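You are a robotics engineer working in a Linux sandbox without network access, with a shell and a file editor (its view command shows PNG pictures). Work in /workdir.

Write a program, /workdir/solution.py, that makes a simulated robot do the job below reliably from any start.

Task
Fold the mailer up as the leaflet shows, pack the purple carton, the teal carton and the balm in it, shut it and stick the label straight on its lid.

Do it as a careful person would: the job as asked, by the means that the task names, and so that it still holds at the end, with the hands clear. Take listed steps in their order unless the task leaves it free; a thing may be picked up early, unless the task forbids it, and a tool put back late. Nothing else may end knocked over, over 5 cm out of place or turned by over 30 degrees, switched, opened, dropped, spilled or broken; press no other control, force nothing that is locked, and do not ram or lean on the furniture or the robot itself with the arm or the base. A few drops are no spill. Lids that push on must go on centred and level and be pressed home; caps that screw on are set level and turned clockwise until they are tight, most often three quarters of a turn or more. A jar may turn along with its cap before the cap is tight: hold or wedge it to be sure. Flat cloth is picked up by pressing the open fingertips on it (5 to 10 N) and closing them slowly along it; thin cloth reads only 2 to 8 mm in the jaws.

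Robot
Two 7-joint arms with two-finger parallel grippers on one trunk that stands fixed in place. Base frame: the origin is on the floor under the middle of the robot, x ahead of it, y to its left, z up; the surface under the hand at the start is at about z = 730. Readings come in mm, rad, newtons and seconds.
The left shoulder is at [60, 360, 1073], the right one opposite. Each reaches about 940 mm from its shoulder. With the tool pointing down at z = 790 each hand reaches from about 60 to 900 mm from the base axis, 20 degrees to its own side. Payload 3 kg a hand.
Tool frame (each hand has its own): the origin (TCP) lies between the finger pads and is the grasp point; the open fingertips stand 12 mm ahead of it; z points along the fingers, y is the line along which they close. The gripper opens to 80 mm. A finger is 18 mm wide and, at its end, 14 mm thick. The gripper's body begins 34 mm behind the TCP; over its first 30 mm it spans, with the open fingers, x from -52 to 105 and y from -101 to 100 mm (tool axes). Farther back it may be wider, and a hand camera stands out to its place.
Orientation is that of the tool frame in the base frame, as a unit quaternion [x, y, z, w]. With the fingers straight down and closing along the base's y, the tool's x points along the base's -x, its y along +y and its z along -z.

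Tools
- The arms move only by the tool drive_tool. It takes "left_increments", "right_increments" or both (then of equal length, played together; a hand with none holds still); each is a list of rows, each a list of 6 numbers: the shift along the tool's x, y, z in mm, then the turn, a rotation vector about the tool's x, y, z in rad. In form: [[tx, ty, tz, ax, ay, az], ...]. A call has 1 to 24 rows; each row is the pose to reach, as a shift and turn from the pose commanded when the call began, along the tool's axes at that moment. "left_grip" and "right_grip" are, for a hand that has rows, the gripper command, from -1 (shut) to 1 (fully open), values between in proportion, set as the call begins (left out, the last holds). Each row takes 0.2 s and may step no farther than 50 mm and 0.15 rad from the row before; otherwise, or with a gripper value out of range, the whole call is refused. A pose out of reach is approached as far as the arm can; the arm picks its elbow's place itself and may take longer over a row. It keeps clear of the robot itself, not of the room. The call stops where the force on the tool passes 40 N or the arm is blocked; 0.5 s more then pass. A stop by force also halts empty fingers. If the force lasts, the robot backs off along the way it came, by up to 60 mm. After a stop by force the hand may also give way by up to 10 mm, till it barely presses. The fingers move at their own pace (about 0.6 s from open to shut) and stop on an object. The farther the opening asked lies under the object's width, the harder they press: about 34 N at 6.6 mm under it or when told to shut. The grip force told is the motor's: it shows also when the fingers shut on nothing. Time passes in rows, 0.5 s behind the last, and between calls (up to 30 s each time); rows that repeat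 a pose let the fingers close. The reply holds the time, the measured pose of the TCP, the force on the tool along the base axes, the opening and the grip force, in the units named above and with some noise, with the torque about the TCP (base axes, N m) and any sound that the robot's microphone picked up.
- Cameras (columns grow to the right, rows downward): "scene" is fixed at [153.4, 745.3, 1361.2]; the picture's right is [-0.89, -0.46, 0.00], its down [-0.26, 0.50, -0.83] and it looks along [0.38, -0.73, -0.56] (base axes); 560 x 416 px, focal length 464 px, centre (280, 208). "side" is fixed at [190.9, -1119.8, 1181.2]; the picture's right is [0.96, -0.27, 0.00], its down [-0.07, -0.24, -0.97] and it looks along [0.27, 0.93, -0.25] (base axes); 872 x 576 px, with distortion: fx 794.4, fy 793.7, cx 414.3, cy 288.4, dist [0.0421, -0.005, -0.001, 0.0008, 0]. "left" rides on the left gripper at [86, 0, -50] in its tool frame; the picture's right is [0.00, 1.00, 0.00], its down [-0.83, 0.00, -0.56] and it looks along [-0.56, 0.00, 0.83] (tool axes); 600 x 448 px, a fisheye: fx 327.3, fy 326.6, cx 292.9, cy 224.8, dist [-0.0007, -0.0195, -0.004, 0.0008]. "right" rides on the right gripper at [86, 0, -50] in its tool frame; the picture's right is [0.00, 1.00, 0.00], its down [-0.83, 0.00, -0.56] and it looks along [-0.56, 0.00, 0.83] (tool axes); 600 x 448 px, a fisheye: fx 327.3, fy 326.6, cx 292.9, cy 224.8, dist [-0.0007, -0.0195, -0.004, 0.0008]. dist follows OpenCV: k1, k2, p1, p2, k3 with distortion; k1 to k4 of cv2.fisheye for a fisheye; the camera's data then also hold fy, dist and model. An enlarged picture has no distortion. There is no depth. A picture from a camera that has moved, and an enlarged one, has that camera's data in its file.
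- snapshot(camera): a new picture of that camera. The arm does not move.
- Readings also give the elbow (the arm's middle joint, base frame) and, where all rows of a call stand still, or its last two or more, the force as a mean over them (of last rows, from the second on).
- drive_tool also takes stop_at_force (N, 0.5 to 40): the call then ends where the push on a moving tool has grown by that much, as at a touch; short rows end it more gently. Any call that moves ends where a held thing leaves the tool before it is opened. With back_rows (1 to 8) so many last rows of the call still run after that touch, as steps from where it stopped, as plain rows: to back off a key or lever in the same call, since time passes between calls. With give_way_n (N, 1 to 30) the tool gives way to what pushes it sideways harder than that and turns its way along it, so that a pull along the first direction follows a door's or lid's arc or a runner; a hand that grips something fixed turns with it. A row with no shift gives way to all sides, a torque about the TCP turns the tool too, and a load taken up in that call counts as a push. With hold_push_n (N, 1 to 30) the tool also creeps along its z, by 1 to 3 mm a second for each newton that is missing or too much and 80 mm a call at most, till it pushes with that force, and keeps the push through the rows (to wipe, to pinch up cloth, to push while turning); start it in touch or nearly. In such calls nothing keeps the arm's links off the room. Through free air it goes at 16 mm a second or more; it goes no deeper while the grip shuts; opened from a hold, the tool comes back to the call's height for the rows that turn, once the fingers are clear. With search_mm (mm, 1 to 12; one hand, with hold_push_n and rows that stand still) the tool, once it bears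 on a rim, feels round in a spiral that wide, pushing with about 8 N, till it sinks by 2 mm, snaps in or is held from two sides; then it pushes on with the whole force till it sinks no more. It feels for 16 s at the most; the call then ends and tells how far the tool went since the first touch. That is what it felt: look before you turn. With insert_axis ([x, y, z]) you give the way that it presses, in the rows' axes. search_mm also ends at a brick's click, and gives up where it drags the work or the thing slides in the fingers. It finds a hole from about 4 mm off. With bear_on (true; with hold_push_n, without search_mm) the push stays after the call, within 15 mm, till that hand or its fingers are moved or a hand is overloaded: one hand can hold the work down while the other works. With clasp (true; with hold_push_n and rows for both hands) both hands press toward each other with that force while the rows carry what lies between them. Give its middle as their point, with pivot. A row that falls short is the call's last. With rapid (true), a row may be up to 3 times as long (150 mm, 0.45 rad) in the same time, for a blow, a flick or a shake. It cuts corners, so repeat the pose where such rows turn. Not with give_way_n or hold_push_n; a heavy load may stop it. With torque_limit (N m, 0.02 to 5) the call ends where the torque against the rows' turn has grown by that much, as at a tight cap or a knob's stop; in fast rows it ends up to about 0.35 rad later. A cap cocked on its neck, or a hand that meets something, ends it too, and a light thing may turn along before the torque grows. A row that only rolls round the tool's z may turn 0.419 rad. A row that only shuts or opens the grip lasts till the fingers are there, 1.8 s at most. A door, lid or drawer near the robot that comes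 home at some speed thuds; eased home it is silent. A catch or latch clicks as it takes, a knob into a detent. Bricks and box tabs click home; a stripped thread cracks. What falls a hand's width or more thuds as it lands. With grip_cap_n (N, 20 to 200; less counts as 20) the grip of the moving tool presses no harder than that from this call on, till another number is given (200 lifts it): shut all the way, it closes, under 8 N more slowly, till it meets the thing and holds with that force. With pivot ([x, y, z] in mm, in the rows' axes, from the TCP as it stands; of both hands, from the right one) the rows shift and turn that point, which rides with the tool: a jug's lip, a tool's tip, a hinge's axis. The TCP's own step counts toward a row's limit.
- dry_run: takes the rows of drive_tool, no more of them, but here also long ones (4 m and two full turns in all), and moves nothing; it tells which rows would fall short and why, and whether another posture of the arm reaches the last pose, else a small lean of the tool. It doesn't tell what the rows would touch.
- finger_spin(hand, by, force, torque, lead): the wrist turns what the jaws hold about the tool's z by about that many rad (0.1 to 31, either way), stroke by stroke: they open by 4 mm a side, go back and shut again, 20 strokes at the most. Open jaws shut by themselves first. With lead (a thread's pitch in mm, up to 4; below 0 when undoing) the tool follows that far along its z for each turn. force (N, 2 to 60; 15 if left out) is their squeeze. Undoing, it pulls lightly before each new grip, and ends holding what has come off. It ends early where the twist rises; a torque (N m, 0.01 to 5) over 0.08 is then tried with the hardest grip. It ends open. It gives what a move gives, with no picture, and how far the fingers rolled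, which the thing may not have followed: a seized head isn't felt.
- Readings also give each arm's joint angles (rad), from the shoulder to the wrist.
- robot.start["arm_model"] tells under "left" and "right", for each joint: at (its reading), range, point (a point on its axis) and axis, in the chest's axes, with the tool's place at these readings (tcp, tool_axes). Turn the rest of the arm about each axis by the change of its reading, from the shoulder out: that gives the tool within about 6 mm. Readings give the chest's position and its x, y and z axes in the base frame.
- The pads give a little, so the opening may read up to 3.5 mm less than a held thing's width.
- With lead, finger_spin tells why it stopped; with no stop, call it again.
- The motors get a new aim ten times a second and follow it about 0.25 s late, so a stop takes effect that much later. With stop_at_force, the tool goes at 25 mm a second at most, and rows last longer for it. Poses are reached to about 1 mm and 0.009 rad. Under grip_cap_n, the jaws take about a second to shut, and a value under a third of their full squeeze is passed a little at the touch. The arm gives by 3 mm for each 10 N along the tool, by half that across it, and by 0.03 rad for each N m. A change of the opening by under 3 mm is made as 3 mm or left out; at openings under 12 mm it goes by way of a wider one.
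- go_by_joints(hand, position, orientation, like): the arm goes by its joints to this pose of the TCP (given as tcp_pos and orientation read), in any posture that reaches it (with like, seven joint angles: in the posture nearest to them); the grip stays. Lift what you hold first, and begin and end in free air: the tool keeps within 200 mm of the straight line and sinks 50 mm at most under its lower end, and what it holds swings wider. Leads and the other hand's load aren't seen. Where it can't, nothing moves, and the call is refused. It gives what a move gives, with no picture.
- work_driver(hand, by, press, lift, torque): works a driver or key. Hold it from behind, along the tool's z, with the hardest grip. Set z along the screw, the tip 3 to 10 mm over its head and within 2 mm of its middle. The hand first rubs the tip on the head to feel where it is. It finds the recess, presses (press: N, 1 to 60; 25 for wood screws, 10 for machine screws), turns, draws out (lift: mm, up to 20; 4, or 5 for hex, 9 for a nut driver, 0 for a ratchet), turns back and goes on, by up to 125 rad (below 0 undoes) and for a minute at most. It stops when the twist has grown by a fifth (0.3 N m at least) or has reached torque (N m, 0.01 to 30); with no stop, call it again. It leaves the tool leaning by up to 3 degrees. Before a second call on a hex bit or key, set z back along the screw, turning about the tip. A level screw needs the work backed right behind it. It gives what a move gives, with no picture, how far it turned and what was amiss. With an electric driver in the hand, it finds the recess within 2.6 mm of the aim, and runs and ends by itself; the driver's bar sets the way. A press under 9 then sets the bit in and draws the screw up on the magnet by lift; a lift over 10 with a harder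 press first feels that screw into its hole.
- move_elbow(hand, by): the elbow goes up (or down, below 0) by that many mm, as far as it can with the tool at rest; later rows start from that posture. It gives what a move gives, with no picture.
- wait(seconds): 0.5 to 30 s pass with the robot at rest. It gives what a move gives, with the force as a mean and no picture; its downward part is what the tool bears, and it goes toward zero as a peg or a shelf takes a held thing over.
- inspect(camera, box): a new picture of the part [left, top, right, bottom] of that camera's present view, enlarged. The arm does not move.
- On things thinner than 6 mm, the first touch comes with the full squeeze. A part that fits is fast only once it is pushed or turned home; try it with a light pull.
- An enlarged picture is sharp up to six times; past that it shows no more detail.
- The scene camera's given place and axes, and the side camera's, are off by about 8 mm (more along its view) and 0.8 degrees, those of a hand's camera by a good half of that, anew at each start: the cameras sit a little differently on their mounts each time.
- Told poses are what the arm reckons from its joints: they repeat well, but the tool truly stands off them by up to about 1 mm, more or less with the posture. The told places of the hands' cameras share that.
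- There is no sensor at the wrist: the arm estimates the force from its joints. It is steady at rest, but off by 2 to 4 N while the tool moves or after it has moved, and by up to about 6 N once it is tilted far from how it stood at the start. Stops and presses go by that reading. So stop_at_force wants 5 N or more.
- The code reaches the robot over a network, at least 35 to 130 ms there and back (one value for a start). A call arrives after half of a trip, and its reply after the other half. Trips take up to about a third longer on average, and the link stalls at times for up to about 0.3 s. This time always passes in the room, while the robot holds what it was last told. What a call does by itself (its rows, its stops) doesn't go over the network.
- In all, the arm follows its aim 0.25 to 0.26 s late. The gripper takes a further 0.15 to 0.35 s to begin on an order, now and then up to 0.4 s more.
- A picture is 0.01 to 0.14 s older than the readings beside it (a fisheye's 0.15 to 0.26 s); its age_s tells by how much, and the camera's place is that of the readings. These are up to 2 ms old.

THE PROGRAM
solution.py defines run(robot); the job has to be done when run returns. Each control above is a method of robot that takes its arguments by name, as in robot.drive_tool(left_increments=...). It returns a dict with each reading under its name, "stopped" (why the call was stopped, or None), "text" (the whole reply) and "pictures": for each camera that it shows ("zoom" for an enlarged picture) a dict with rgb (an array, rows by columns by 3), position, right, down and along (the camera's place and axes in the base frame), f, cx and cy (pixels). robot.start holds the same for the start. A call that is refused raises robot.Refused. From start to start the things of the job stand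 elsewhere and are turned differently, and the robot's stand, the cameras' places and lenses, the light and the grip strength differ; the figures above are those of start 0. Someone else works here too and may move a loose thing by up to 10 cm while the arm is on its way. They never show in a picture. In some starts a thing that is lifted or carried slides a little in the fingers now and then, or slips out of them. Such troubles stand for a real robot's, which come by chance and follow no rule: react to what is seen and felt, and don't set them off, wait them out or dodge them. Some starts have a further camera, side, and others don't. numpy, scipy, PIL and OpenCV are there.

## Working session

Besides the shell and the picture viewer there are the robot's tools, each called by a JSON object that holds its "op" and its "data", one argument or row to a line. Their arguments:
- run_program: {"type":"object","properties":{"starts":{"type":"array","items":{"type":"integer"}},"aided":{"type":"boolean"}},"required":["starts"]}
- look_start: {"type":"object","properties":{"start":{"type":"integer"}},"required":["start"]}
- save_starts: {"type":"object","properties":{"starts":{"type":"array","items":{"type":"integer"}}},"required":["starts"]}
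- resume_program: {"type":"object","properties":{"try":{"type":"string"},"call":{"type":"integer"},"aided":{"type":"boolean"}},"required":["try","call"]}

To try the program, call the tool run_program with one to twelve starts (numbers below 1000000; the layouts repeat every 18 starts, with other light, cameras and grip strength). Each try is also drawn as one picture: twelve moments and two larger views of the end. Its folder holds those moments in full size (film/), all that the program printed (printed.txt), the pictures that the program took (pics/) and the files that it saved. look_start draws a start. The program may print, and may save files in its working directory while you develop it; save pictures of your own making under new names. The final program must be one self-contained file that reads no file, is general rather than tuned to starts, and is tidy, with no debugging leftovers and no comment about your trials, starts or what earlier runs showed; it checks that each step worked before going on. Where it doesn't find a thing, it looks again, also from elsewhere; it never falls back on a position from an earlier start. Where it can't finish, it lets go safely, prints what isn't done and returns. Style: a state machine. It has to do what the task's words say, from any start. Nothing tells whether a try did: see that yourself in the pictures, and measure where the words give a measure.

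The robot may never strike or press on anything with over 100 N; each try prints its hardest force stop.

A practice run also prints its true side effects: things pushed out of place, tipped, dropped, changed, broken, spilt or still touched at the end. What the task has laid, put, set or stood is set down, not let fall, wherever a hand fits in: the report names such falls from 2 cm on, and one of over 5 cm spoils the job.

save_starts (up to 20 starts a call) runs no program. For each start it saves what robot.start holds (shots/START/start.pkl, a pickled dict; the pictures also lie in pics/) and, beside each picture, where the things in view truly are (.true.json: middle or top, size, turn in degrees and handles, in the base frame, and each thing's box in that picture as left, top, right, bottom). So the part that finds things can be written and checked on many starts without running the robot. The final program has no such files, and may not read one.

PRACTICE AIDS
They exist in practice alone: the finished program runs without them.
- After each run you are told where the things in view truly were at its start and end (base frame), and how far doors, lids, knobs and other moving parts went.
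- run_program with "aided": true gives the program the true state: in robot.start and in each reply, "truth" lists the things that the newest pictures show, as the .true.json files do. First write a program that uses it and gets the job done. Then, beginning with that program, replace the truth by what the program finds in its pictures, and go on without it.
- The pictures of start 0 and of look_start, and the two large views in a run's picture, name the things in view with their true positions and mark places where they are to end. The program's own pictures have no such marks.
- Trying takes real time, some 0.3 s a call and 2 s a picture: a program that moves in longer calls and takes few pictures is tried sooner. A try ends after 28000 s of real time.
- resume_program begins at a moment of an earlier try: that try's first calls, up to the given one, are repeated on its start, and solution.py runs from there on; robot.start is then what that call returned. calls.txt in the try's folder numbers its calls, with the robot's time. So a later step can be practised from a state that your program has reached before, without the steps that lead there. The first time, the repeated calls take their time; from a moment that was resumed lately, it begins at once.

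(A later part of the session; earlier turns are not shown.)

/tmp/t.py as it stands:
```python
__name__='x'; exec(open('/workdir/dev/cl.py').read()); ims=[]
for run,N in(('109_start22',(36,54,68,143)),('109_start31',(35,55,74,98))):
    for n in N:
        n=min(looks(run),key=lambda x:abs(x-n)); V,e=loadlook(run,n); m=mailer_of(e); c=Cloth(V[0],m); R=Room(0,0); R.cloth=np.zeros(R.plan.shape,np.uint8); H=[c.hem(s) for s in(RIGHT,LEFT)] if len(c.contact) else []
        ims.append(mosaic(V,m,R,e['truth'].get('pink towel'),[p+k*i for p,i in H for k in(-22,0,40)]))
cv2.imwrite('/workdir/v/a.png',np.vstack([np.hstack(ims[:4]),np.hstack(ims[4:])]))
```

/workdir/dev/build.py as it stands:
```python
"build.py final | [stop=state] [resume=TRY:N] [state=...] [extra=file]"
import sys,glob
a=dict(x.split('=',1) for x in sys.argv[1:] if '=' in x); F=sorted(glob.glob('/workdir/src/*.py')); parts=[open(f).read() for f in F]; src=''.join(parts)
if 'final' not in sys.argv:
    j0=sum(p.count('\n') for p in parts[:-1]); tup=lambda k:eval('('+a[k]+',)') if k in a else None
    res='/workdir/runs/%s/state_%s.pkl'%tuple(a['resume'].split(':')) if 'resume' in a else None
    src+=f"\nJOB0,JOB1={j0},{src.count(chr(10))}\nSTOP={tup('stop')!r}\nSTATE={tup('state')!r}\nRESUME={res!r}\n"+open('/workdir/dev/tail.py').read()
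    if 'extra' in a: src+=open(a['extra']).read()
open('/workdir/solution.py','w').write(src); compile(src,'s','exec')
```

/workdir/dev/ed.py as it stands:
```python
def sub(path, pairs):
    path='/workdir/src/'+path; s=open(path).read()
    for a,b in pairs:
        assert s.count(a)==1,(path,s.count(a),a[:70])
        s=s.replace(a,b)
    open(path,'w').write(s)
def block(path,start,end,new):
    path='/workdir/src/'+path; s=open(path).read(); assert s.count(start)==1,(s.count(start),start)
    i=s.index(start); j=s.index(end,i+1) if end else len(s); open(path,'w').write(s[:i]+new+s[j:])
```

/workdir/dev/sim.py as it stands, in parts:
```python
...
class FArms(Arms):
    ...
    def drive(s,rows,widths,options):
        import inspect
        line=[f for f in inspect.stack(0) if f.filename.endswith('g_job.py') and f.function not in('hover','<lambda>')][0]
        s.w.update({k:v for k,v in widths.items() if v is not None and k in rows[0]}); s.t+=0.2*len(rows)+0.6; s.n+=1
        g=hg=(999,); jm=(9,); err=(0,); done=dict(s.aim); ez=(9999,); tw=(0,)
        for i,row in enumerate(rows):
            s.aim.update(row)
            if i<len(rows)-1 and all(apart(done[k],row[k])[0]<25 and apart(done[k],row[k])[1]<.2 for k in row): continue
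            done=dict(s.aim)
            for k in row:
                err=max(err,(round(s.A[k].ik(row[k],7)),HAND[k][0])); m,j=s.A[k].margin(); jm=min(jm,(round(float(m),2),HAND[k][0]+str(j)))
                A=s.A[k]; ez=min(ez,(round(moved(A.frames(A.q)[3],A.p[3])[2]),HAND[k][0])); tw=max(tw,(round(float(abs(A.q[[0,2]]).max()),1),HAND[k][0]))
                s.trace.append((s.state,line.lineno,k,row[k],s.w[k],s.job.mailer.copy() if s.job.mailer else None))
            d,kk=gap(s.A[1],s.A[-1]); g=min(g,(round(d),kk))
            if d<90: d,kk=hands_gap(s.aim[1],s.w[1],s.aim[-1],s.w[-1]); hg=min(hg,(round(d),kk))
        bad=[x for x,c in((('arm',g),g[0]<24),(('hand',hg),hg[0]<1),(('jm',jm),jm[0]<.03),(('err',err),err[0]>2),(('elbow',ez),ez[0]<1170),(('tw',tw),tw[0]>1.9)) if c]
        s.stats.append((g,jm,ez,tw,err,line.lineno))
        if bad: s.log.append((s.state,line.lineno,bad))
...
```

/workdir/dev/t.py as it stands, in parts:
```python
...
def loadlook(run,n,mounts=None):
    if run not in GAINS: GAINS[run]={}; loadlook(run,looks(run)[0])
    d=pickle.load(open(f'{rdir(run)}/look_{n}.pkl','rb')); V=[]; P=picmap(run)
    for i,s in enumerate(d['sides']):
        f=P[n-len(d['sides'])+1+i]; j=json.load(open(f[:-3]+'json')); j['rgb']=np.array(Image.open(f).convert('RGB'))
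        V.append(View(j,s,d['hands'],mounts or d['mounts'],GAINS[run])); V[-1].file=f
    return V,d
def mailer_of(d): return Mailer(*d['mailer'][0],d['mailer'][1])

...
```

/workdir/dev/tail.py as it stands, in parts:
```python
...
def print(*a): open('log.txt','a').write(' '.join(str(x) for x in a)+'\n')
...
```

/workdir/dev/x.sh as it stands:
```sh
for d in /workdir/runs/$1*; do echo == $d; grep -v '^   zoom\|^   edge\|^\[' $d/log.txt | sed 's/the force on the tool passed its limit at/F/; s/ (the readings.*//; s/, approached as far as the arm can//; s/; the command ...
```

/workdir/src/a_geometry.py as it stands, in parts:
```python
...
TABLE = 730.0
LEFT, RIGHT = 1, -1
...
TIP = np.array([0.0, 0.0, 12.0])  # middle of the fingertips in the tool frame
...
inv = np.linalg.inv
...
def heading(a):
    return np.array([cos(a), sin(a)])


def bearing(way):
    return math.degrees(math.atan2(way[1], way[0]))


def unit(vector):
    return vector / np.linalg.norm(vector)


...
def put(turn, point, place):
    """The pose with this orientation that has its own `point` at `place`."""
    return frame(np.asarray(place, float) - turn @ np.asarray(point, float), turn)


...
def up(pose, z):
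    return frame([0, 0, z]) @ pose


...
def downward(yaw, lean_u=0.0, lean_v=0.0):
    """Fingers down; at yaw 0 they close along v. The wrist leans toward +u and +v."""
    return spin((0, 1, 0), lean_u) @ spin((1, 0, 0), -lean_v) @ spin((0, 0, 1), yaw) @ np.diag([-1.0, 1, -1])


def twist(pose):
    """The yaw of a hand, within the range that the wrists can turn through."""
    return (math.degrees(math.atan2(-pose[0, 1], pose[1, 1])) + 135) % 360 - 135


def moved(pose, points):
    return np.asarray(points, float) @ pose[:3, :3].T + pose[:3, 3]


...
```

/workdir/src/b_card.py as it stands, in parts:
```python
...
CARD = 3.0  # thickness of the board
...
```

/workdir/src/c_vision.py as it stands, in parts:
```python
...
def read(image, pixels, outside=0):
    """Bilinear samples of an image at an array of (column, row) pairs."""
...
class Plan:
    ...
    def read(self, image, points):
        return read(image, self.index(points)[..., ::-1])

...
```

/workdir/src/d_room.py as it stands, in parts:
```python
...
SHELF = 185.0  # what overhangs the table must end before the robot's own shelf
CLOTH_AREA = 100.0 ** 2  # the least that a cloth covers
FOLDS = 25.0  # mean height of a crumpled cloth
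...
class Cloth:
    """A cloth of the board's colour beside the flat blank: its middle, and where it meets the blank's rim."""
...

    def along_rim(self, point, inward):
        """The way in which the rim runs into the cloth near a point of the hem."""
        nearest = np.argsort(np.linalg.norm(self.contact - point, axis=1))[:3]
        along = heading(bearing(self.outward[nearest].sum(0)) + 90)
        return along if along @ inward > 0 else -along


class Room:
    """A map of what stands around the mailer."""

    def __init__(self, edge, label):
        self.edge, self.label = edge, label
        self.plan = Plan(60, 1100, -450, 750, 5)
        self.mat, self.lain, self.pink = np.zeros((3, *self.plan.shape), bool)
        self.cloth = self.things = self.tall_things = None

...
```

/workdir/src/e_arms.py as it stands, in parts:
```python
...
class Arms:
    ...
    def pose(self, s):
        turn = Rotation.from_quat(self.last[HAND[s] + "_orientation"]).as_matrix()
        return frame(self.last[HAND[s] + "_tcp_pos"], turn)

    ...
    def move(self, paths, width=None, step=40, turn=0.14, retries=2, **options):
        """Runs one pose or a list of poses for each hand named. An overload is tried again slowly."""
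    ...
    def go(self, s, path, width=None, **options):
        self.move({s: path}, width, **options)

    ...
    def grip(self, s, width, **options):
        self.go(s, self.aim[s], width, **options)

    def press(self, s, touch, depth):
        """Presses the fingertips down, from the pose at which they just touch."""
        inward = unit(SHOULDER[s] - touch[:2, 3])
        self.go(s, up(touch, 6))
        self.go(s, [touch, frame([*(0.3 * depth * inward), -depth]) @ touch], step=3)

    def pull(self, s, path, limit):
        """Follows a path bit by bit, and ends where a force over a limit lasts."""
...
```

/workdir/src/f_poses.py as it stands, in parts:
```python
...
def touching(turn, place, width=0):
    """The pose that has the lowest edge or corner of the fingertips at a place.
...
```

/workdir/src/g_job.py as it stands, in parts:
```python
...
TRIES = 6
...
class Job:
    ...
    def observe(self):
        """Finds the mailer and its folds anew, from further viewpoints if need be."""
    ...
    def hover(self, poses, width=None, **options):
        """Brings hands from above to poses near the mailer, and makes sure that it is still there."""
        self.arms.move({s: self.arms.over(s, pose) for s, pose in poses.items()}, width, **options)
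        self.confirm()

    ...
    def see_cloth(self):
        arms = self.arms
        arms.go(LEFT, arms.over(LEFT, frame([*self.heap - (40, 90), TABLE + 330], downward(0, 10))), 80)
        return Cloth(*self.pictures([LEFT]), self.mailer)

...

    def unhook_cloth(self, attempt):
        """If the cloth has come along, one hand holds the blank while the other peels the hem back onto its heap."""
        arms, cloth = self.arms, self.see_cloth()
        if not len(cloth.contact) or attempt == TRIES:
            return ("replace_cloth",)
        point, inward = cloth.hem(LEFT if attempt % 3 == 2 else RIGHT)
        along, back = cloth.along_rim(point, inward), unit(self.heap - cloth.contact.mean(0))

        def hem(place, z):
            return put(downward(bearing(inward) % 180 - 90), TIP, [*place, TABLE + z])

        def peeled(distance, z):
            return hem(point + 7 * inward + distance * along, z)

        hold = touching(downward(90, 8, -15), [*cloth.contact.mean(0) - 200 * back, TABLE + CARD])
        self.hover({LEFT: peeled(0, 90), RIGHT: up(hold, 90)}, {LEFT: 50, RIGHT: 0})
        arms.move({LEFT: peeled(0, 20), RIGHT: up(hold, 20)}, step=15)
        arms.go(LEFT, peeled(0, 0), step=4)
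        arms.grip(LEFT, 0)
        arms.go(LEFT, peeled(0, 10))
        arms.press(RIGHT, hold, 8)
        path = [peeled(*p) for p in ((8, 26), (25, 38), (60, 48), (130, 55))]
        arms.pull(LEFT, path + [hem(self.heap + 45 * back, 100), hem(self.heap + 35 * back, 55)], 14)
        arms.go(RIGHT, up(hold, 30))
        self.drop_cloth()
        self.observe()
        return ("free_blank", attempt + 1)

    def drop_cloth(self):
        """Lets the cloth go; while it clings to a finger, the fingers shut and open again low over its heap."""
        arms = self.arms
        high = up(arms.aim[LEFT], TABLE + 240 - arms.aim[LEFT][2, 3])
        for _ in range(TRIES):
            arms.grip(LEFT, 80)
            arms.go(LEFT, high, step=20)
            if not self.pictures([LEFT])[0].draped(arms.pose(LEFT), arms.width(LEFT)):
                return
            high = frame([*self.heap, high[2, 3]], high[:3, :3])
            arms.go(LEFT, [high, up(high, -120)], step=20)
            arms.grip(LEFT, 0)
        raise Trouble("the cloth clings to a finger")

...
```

```bash
cd /workdir; python - <<'E'
import glob,re,numpy as np
for d in sorted(glob.glob('runs/116*')):
    print(d); o=''
    for l in open(d+'/moves.txt'):
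        w=l.split()
        if len(w)>4 and w[2]=='unhook_cloth':
            m=re.search(r'([LR])\[(.*?)\] F\[(.*?)\]',l)
            if not m: continue
            F=np.array(m.group(3).split(),float)
            if w[3]=='241': h=f"hold {m.group(2)} F{F[2]:.0f}"
            if w[3]=='243': o+=' %.0f'%np.linalg.norm(F)
            if w[3]=='244': print('  ',h,'|',o); o=''
E
grep -c . runs/116*/log.txt; for s in 101 119 137 112 130; do sh dev/x.sh 116_start$s 120; done
```

```text
runs/116_start101
   hold -59 36 6 F14 |  1 2 3 2 1 1 2 1 1 1 1 1 1 1 1 2 1 3
   hold -78 51 6 F17 |  0 2 1 2 1 2 1 2 1 2 1 1 1 1 1 1 0 1 1 2 2 3
runs/116_start103
   hold -44 41 5 F11 |  2 1 2 3 3 4 2 2 5 3 4 8 13 13 14 10 17
   hold -151 89 -1 F1 |  1 1 1 0 2 3 3 2 2 2 2 2 2 2 2 1 4 2 3 4 3 3 2 1 2 2
runs/116_start112
   hold 105 42 5 F13 |  3 1 4 6 2 2 2 3 2 1 2 2 3 3 1 3 2 2 2
runs/116_start119
   hold -66 37 5 F13 |  3 4 2 17 1 2 2 10 11 17
   hold -36 35 5 F11 |  1 2 2 1 1 2 2 1 1 1 1 2 2 2 2 3 1 2 1
   hold 40 44 5 F12 |  1 2 3 2 2 2 1 2 1 1 2 2 2 1 2 1 2 2 2 2 1 1 1
runs/116_start121
   hold -40 40 6 F13 |  2 1 2 3 2 2 3 2 2 4 4 9 2 17 14 14
   hold -153 102 -2 F3 |  2 1 1 1 1 2 2 1 1 2 3 2 2 2 2 3 2 2 3 1 0
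   hold -90 48 6 F14 |  3 4 2 2 2 2 1 2 3 4 2 2 3 1 1 2 1 3 1 1 3 2 3 3 2 2 2 2 2 1
runs/116_start130
   hold 105 41 6 F12 |  3 2 3 2 3 3 2 3 2 1 2 1 2 3 2 1 3 2 1
runs/116_start137
   hold -43 32 6 F16 |  1 1 0 1 1 2 0 1 1 2 2 2 2 1 2 1 3 3 1
   hold -154 35 -1 F1 |  2 2 4 1 3 2 1 1 1 2 0 2 1 3 2 2 1 1 2 3 2 1 2 1 1 1 2 2
runs/116_start139
   hold -38 39 6 F12 |  4 2 1 2 2 1 1 3 1 4 2 3 3 3 3 1 2 3 1 2 1 4 2 3 1 1
runs/116_start101/log.txt:21
runs/116_start103/log.txt:46
runs/116_start112/log.txt:18
runs/116_start119/log.txt:28
runs/116_start121/log.txt:29
runs/116_start130/log.txt:15
runs/116_start137/log.txt:31
runs/116_start139/log.txt:15
== /workdir/runs/116_start101
   cloth 19 30 [514.8 488.2] [509, 485, 753]
   cloth 22 30 [514.5 487.5] [509, 485, 753]
   see 35 [436.6 128.6 -7.5] s0.87 d0.4 err[-1.4 -0.4 0.5]
   cloth 38 29 [503.4 447.4] [505, 441, 748]
   see 75 [436.4 125.2 -8.2] s0.90 d0.4 err[-1.6 0.2 -0.2]
   cloth 78 19 [501.4 471.5] [520, 475, 751]
   see 90 [354.9 91.5 -8.7] s0.88 d0.4 err[-1.1 -0.5 0.3]
   cloth 93 20 [481.2 453] [497, 450, 747]
   see 135 [360.9 86.2 -11.4] s0.97 d0.3 err[-1.1 1.2 -0.4]
   cloth 138 0 [530.4 504.3] [522, 505, 755]
   cloth 141 0 [530.4 504.5] [522, 505, 755]
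   towel [] [[522, 505, 755]]
END [143 175s/416]
== /workdir/runs/116_start119
   cloth 19 31 [516.5 484.5] [509, 485, 753]
   cloth 22 31 [517.7 485.4] [509, 485, 753]
   see 35 [436.3 127.8 -7.4] s0.85 d0.3 err[-1.7 -1.2 -0.4]
   cloth 38 29 [504.8 443.8] [505, 441, 748]
   ! 51 unhook_cloth 243 stopped in row 2 (right hand): F 40 N
   see 68 [453.8 176.4 -6.4] s0.89 d0.3 err[-2.2 -1.6 0.6]
   cloth 71 28 [509.6 460.8] [514, 452, 749]
   see 84 [418.8 119.7 -6.7] s0.87 d0.3 err[-2.2 -1.3 0.3]
   cloth 87 23 [497.9 438.4] [509, 437, 746]
   see 137 [456.8 203.5 -21.3] s0.95 d0.3 err[-2.2 -1.5 -0.3]
   cloth 140 23 [511.9 488.8] [516, 467, 756]
   see 153 [442.4 127.7 -20.8] s0.92 d0.3 err[-1.6 -1.3 0.2]
   cloth 156 16 [510.1 462.6] [517, 453, 753]
   see 198 [440.9 126.3 -20.4] s0.99 d0.4 err[-1.1 -0.7 0.6]
   cloth 201 0 [525.1 492.3] [525, 483, 757]
   cloth 204 0 [525 491.8] [525, 483, 757]
   towel [] [[525, 483, 757]]
END [206 244s/576]
== /workdir/runs/116_start137
   cloth 19 29 [505.1 491.5] [509, 485, 753]
   cloth 22 25 [505.4 491.2] [509, 485, 753]
   see 35 [436.4 128.2 -7.9] s0.88 d0.3 err[-0.6 -0.8 0.1]
   cloth 38 29 [499.6 454.7] [505, 441, 748]
   see 76 [435.7 123.7 -8.2] s0.89 d0.3 err[-0.3 -1.3 -0.2]
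   cloth 79 15 [504.2 473.9] [522, 473, 751]
   see 91 [354.1 92.7 -8.8] s0.80 d0.4 err[0.1 -0.3 0.2]
   cloth 94 15 [478.1 446.2] [494, 444, 747]
   see 102 [354.4 93.3 -8.7] s0.82 d0.4 err[0.4 0.3 0.3]
   ! 118 unhook_cloth 243 left hand out of reach: row 1 (row 1: the arm would meet the robot's body; short by 5 mm and 0
   shot 120
unhook_cloth: a pose is out of reach
   ! 123 release 46 left hand out of reach: row 1 (row 1: joint 4 at its end (1 is at the shoulder); short by 24 mm and 
   ! 124 release 50 left hand out of reach: row 1 (row 1: joint 4 at its end (1 is at the shoulder); short by 23 mm and 
   ! 125 release 52 left hand out of reach: row 1
   see 132 [371.2 85.4 -12.3] s0.84 d0.4 err[0.2 0.4 -0.3]
   cloth 135 8 [449.5 429.1] [458, 422, 746]
   see 174 [410.1 126.7 -29.2] s0.98 d0.3 err[0.1 -0.3 -0.2]
   cloth 177 0 [503.2 495.8] [524, 488, 754]
   cloth 180 0 [501.6 495.2] [524, 488, 754]
   towel [] [[524, 488, 754]]
END [182 232s/495]
== /workdir/runs/116_start112
   cloth 19 20 [521.4 536] [511, 535, 754]
   cloth 22 20 [519.5 536] [511, 535, 754]
   see 35 [432.1 147.5 108] s0.90 d0.3 err[-0.9 -0.5 0]
   cloth 38 18 [510.8 506.4] [506, 503, 749]
   see 76 [433.9 148.2 111.6] s0.98 d0.3 err[-1.1 -0.8 -0.4]
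   cloth 79 3 [524.1 531.3] [520, 525, 752]
   see 91 [422.6 103.1 111.4] s1.00 d0.3 err[-0.4 0.1 0.4]
   cloth 94 0 [524.9 530] [520, 525, 752]
   cloth 97 0 [525 530] [520, 525, 752]
   towel [] [[520, 525, 752]]
END [99 116s/248]
== /workdir/runs/116_start130
   cloth 19 21 [519.7 535.2] [511, 536, 754]
   cloth 22 20 [520.4 535] [511, 536, 754]
   see 35 [432 147.3 108.2] s0.90 d0.3 err[-1 -1.7 0.2]
   cloth 38 18 [511.7 512.5] [507, 511, 748]
   see 76 [431.8 143.8 108.3] s0.98 d0.3 err[-0.2 -1.2 0.3]
   cloth 79 0 [515.5 534.9] [519, 533, 752]
   cloth 82 0 [515.2 534.9] [519, 533, 752]
   towel [] [[519, 533, 752]]
END [84 92s/211]
```

```bash
cd /workdir; cp -r src bak/src_116; cat dev/ed.py; cat src/a_geometry.py src/b_card.py
```

```text
def sub(path, pairs):
    path='/workdir/src/'+path; s=open(path).read()
    for a,b in pairs:
        assert s.count(a)==1,(path,s.count(a),a[:70])
        s=s.replace(a,b)
    open(path,'w').write(s)
def block(path,start,end,new):
    path='/workdir/src/'+path; s=open(path).read(); assert s.count(start)==1,(s.count(start),start)
    i=s.index(start); j=s.index(end,i+1) if end else len(s); open(path,'w').write(s[:i]+new+s[j:])
"""Folds a cardboard mailer, packs three goods in it, shuts it and labels its lid.

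Lengths are in mm and angles in degrees. The mailer's frame lies on the table under the middle
of its base: u points from the front wall to the lid, v to the left and z up.
"""
import math
import re
from collections import Counter
from itertools import product

import cv2
import numpy as np
from scipy.spatial.transform import Rotation

# ---------------------------------------------------------------------------------- geometry

TABLE = 730.0
LEFT, RIGHT = 1, -1
HAND = {LEFT: "left", RIGHT: "right"}
TIP = np.array([0.0, 0.0, 12.0])  # middle of the fingertips in the tool frame
FINGER = 13.2  # thickness of a fingertip
inv = np.linalg.inv


def sin(a):
    return math.sin(math.radians(a))


def cos(a):
    return math.cos(math.radians(a))


def wrap(a):
    return (a + 180) % 360 - 180


def heading(a):
    return np.array([cos(a), sin(a)])


def bearing(way):
    return math.degrees(math.atan2(way[1], way[0]))


def unit(vector):
    return vector / np.linalg.norm(vector)


def spin(axis, a):
    """Rotation matrix of a degrees about a unit axis."""
    return cv2.Rodrigues(math.radians(a) * np.array(axis, float))[0]


def frame(place=(0, 0, 0), turn=None):
    pose = np.eye(4)
    pose[:3, 3] = place
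    if turn is not None:
        pose[:3, :3] = turn
    return pose


def on_table(x, y, yaw, z=TABLE):
    return frame([x, y, z], spin((0, 0, 1), yaw))


def put(turn, point, place):
    """The pose with this orientation that has its own `point` at `place`."""
    return frame(np.asarray(place, float) - turn @ np.asarray(point, float), turn)


def about(axis, point, a):
    return put(spin(axis, a), point, point)


def up(pose, z):
    return frame([0, 0, z]) @ pose


def drawn_back(pose, distance):
    return pose @ frame([0, 0, -distance])


def downward(yaw, lean_u=0.0, lean_v=0.0):
    """Fingers down; at yaw 0 they close along v. The wrist leans toward +u and +v."""
    return spin((0, 1, 0), lean_u) @ spin((1, 0, 0), -lean_v) @ spin((0, 0, 1), yaw) @ np.diag([-1.0, 1, -1])


def twist(pose):
    """The yaw of a hand, within the range that the wrists can turn through."""
    return (math.degrees(math.atan2(-pose[0, 1], pose[1, 1])) + 135) % 360 - 135


def moved(pose, points):
    return np.asarray(points, float) @ pose[:3, :3].T + pose[:3, 3]


def rotvec(turn):
    return Rotation.from_matrix(turn).as_rotvec()


def apart(a, b):
    """Distance and angle (rad) between two poses."""
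    return np.linalg.norm(a[:3, 3] - b[:3, 3]), np.linalg.norm(rotvec(a[:3, :3].T @ b[:3, :3]))


def between(a, b, t):
    turn = cv2.Rodrigues(rotvec(a[:3, :3].T @ b[:3, :3]) * t)[0]
    return frame(a[:3, 3] + (b[:3, 3] - a[:3, 3]) * t, a[:3, :3] @ turn)


def rectangle(u0, u1, v0, v1):
    return [(u0, v0), (u1, v0), (u1, v1), (u0, v1)]


def along_outline(polygon, step):
    """Points along a polygon's sides, and the outward normal at each."""
    polygon = np.array(polygon, float)
    if cv2.contourArea(polygon.astype(np.float32), oriented=True) < 0:
        polygon = polygon[::-1]
    points, normals = [], []
    for a, b in zip(polygon, np.roll(polygon, -1, 0)):
        length = np.linalg.norm(b - a)
        n = max(1, round(length / step))
        points += [a + (b - a) * (i + 0.5) / n for i in range(n)]
        normals += [np.array([b[1] - a[1], a[0] - b[0]]) / length] * n
    return np.array(points), np.array(normals)


def inside_outline(polygon, step, margin=0.0):
    """A grid of points that lie at least `margin` inside a polygon."""
    polygon = np.array(polygon, np.float32)
    low, high = polygon.min(0), polygon.max(0)
    axes = [np.linspace(a, b, 2 * max(1, round((b - a) / step)) + 1)[1::2] for a, b in zip(low, high)]
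    return np.array([(u, v) for u in axes[0] for v in axes[1]
                     if cv2.pointPolygonTest(polygon, (float(u), float(v)), True) >= margin]).reshape(-1, 2)


def at_height(points, z):
    return np.column_stack([points, np.full(len(points), float(z))])


# ------------------------------------------------------------------------- the mailer's model

CARD = 3.0  # thickness of the board
HALF_DEPTH, HALF_WIDTH = 61.5, 98.4  # the base's hinges
EAR_HINGE, WING_HINGE, LID_HINGE, TUCK_HINGE = 95.0, 87.0, 124.0, 244.0
FRONT, BACK = -1, 1
WALL = {FRONT: "front", BACK: "back"}


class Panel:
    """A stiff piece of the blank, drawn flat, with the crease that joins it to its parent."""

    def __init__(self, parent, hinge, axis, outline):
        self.parent, self.outline = parent, outline
        self.hinge, self.axis = np.array([*hinge, CARD / 2]), np.array([*axis, 0.0])
        self.rim, self.outward = along_outline(outline, 7)
        self.face = inside_outline(outline, 16, 3)


def cut_panels():
    notch = [(-124, 11), (-116.5, 7.5), (-113.5, 0), (-116.5, -7.5), (-124, -11)]
    tuck_side = [(244, 82.5), (278, 82), (287, 80), (294, 74.5), (298.5, 67.5), (300.5, 59)]
    ear = [(64, 95), (122, 95), (119.5, 126.5), (106.5, 151.3), (67.5, 151.3), (64, 148)]
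    wing = [(126, 87), (131, 101), (142, 115), (158, 129), (177.5, 140), (219, 140), (236.5, 87)]
    inner = [(59, 168), (56.5, 227.5), (42.5, 227.5), (41.5, 230), (22.5, 230), (21.5, 227.5)]
    panels = {
        "base": Panel(None, (0, 0), (0, 0), rectangle(-HALF_DEPTH, HALF_DEPTH, -HALF_WIDTH, HALF_WIDTH)),
        "front": Panel("base", (-HALF_DEPTH, 0), (0, 1), rectangle(-124, -HALF_DEPTH, -95, 95) + notch),
        "back": Panel("base", (HALF_DEPTH, 0), (0, -1), rectangle(HALF_DEPTH, LID_HINGE, -95, 95)),
        "lid": Panel("back", (LID_HINGE, 0), (0, -1), rectangle(LID_HINGE, TUCK_HINGE, -87, 87)),
        "tuck": Panel("lid", (TUCK_HINGE, 0), (0, -1), tuck_side + [(u, -v) for u, v in tuck_side[::-1]]),
    }
    for s in (LEFT, RIGHT):
        def flap(parent, hinge, outline):
            return Panel(parent, (0, s * hinge), (s, 0), [(u, s * v) for u, v in outline])

        for end in (FRONT, BACK):
            panels["ear", s, end] = flap(WALL[end], EAR_HINGE, [(end * u, v) for u, v in ear])
        panels["wing", s] = flap("lid", WING_HINGE, wing)
        panels["outer", s] = flap("base", HALF_WIDTH, rectangle(-63, 63, HALF_WIDTH, 161))
        panels["top", s] = flap(("outer", s), 161, rectangle(-60, 60, 161, 168))
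        panels["inner", s] = flap(("top", s), 168, inner + [(-u, v) for u, v in inner[::-1]])
    return panels


PANELS = cut_panels()


def lineage(name):
    """A panel and those it hangs on, without the base."""
    return [] if name == "base" else [name] + lineage(PANELS[name].parent)


class Mailer:
    """Where the mailer lies and how far each crease is folded."""

    def __init__(self, x, y, yaw, angles=None):
        self.place = np.array([x, y, yaw], float)
        self.angles = {name: 0.0 for name in PANELS if name != "base"} | (angles or {})

    def copy(self, place=None, angles=None):
        return Mailer(*(self.place if place is None else place), self.angles | (angles or {}))

    @property
    def pose(self):
        return on_table(*self.place)

    def frames(self):
        frames = {"base": self.pose}
        for name, panel in PANELS.items():
            if panel.parent:
                frames[name] = frames[panel.parent] @ about(panel.axis, panel.hinge, self.angles[name])
        return frames

    def surface(self):
        frames = self.frames()
        return np.vstack([moved(frames[name], at_height(p.face, CARD / 2)) for name, p in PANELS.items()])

    def rims(self):
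        frames = self.frames()
        return np.vstack([moved(frames[name], at_height(p.rim, CARD / 2)) for name, p in PANELS.items()])
```

```bash
cd /workdir; python - <<'E'
exec(open('/workdir/dev/ed.py').read())
block('g_job.py','    def unhook_cloth(self, attempt):','    def drop_cloth','''    def unhook_cloth(self, attempt):
        """If the cloth has come along, one hand holds the blank while the other takes the cloth back to its heap."""
        arms, cloth = self.arms, self.see_cloth()
        if not len(cloth.contact) or attempt == TRIES:
            return ("replace_cloth",)
        contact = cloth.contact.mean(0)
        back = unit(self.heap - contact)
        if attempt % 2 == 0:
            gap, path = 80, cloth.winding(back)
        else:
            gap, path = 50, cloth.peeling(LEFT if attempt % 4 == 3 else RIGHT)
        u, v, _ = moved(inv(self.mailer.pose), [*contact - (2 * gap + 100) * back, TABLE])
        hold = touching(downward(90, 8, -15), moved(self.mailer.pose, [np.clip(u, -95, 230), np.clip(v, -70, 70), CARD]))
        self.hover({LEFT: up(path[0], 90), RIGHT: up(hold, 90)}, {LEFT: gap, RIGHT: 0})
        arms.move({LEFT: up(path[0], 20), RIGHT: up(hold, 20)}, step=15)
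        arms.go(LEFT, path[0], step=4)
        arms.grip(LEFT, 0)
        arms.go(LEFT, path[1])
        arms.press(RIGHT, hold, 8)
        arms.pull(LEFT, path[2:] + [put(path[-1][:3, :3], TIP, [*self.heap + 45 * back, TABLE + 90])], 8)
        arms.go(RIGHT, up(hold, 30))
        place = [*arms.pose(LEFT)[:2, 3] - 20 * back, TABLE + 55]
        arms.go(LEFT, [put(downward(yaw), TIP, place) for yaw in np.linspace(twist(arms.aim[LEFT]), twist(path[0]), 4)])
        self.drop_cloth()
        self.observe()
        return ("free_blank", attempt + 1)

''')
block('d_room.py','    def along_rim(self, point, inward):','class Room','''    def peeling(self, side):
        """Poses that pinch the hem beside the contact and peel it up along the rim."""
        point, inward = self.hem(side)
        nearest = np.argsort(np.linalg.norm(self.contact - point, axis=1))[:3]
        along = heading(bearing(self.outward[nearest].sum(0)) + 90)
        along *= np.sign(along @ inward)
        places = [[*point + 7 * inward + distance * along, TABLE + z]
                  for distance, z in ((0, 0), (0, 10), (8, 26), (25, 38), (60, 48), (130, 55))]
        return [put(downward(bearing(inward) % 180 - 90), TIP, [max(x, NEAREST), y, z]) for x, y, z in places]

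    def winding(self, inward):
        """Poses that pinch the cloth at the contact and wind it round the fingers."""
        place = self.contact.mean(0) + 22 * inward
        return [put(downward(yaw), TIP, [*place, TABLE + z])
                for yaw, z in ((-105, 5), (-105, 10), (-10, 10), (85, 10), (175, 10), (175, 45))]


''')
sub('d_room.py',[("CLOTH_AREA = 100","NEAREST = 290.0  # a hand that points down comes no closer to the robot\nCLOTH_AREA = 100")])
E
python dev/build.py stop="'slide_to_edge'"; grep -h "unhook_cloth 23[89]" runs/116_start137/moves.txt; grep -A3 '^11[78] ' runs/116_start137/calls.txt | cut -c1-200 | head; python - <<'E'
import pickle,glob,numpy as np
exec(open('/workdir/dev/t.py').read())
for run,n in (('116_start137',94),('116_start103',38),('116_start101',93)):
    V,d=loadlook(run,n); c=Cloth(V[0],mailer_of(d))
    print([p[:3,3].round() for p in c.peeling(RIGHT)]); print([(p[:3,3].round(),round(twist(p))) for p in c.winding(np.array([0,1.]))])
E
```

```text
44 55 unhook_cloth 238  L[80 218 3] F[-1 1 8] w50.0
45 57 unhook_cloth 239  L[81 218 4] F[1 1 8] w3.4
105 138 unhook_cloth 238  L[45 249 5] F[-1 3 14] w50.3
106 139 unhook_cloth 239  L[45 249 7] F[-1 1 22] w7.4
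141 183 unhook_cloth 238  L[-20 265 7] F[-2 -1 22] w50.2
142 188 unhook_cloth 239  L[-20 265 7] F[-1 3 24] w7.0
117 150.0 s drive_tool
118 150.8 s drive_tool
119 150.8 s snapshot
120 150.9 s snapshot
121 152.2 s drive_tool
[array([436., 332., 742.]), array([436., 332., 752.]), array([428., 333., 768.]), array([411., 336., 780.]), array([377., 341., 790.]), array([308., 352., 797.])]
[(array([392., 340., 747.]), -105), (array([392., 340., 752.]), -105), (array([392., 340., 752.]), -10), (array([392., 340., 752.]), 85), (array([392., 340., 752.]), 175), (array([392., 340., 787.]), 175)]
[array([533., 418., 742.]), array([533., 418., 752.]), array([525., 420., 768.]), array([509., 425., 780.]), array([475., 434., 790.]), array([408., 453., 797.])]
[(array([491., 433., 747.]), -105), (array([491., 433., 752.]), -105), (array([491., 433., 752.]), -10), (array([491., 433., 752.]), 85), (array([491., 433., 752.]), 175), (array([491., 433., 787.]), 175)]
[array([462., 318., 742.]), array([462., 318., 752.]), array([459., 325., 768.]), array([453., 341., 780.]), array([441., 374., 790.]), array([418., 440., 797.])]
[(array([405., 335., 747.]), -105), (array([405., 335., 752.]), -105), (array([405., 335., 752.]), -10), (array([405., 335., 752.]), 85), (array([405., 335., 752.]), 175), (array([405., 335., 787.]), 175)]
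```

```bash
cd /workdir; grep '^11[678] ' runs/116_start137/moves.txt | cut -c1-250; sed -i 's/^NEAREST = 290.0/NEAREST = 345.0/' src/d_room.py; python dev/build.py stop="'slide_to_edge'"; grep -n NEAREST solution.py
```

```text
116 149 unhook_cloth 243  L[-33 248 50] F[1 1 0] w4.6
117 150 unhook_cloth 243  L[-50 249 52] F[1 0 0] w4.6
118 151 unhook_cloth 243  L[-54 249 52] F[1 0 -1] w4.6 left hand out of reach, approached as far as the arm can: row 1 (row 1: the arm would meet the robot's body; short by 5.0 mm and 0.0 rad)
686:NEAREST = 345.0  # a hand that points down comes no closer to the robot
752:        return [put(downward(bearing(inward) % 180 - 90), TIP, [max(x, NEAREST), y, z]) for x, y, z in places]
```

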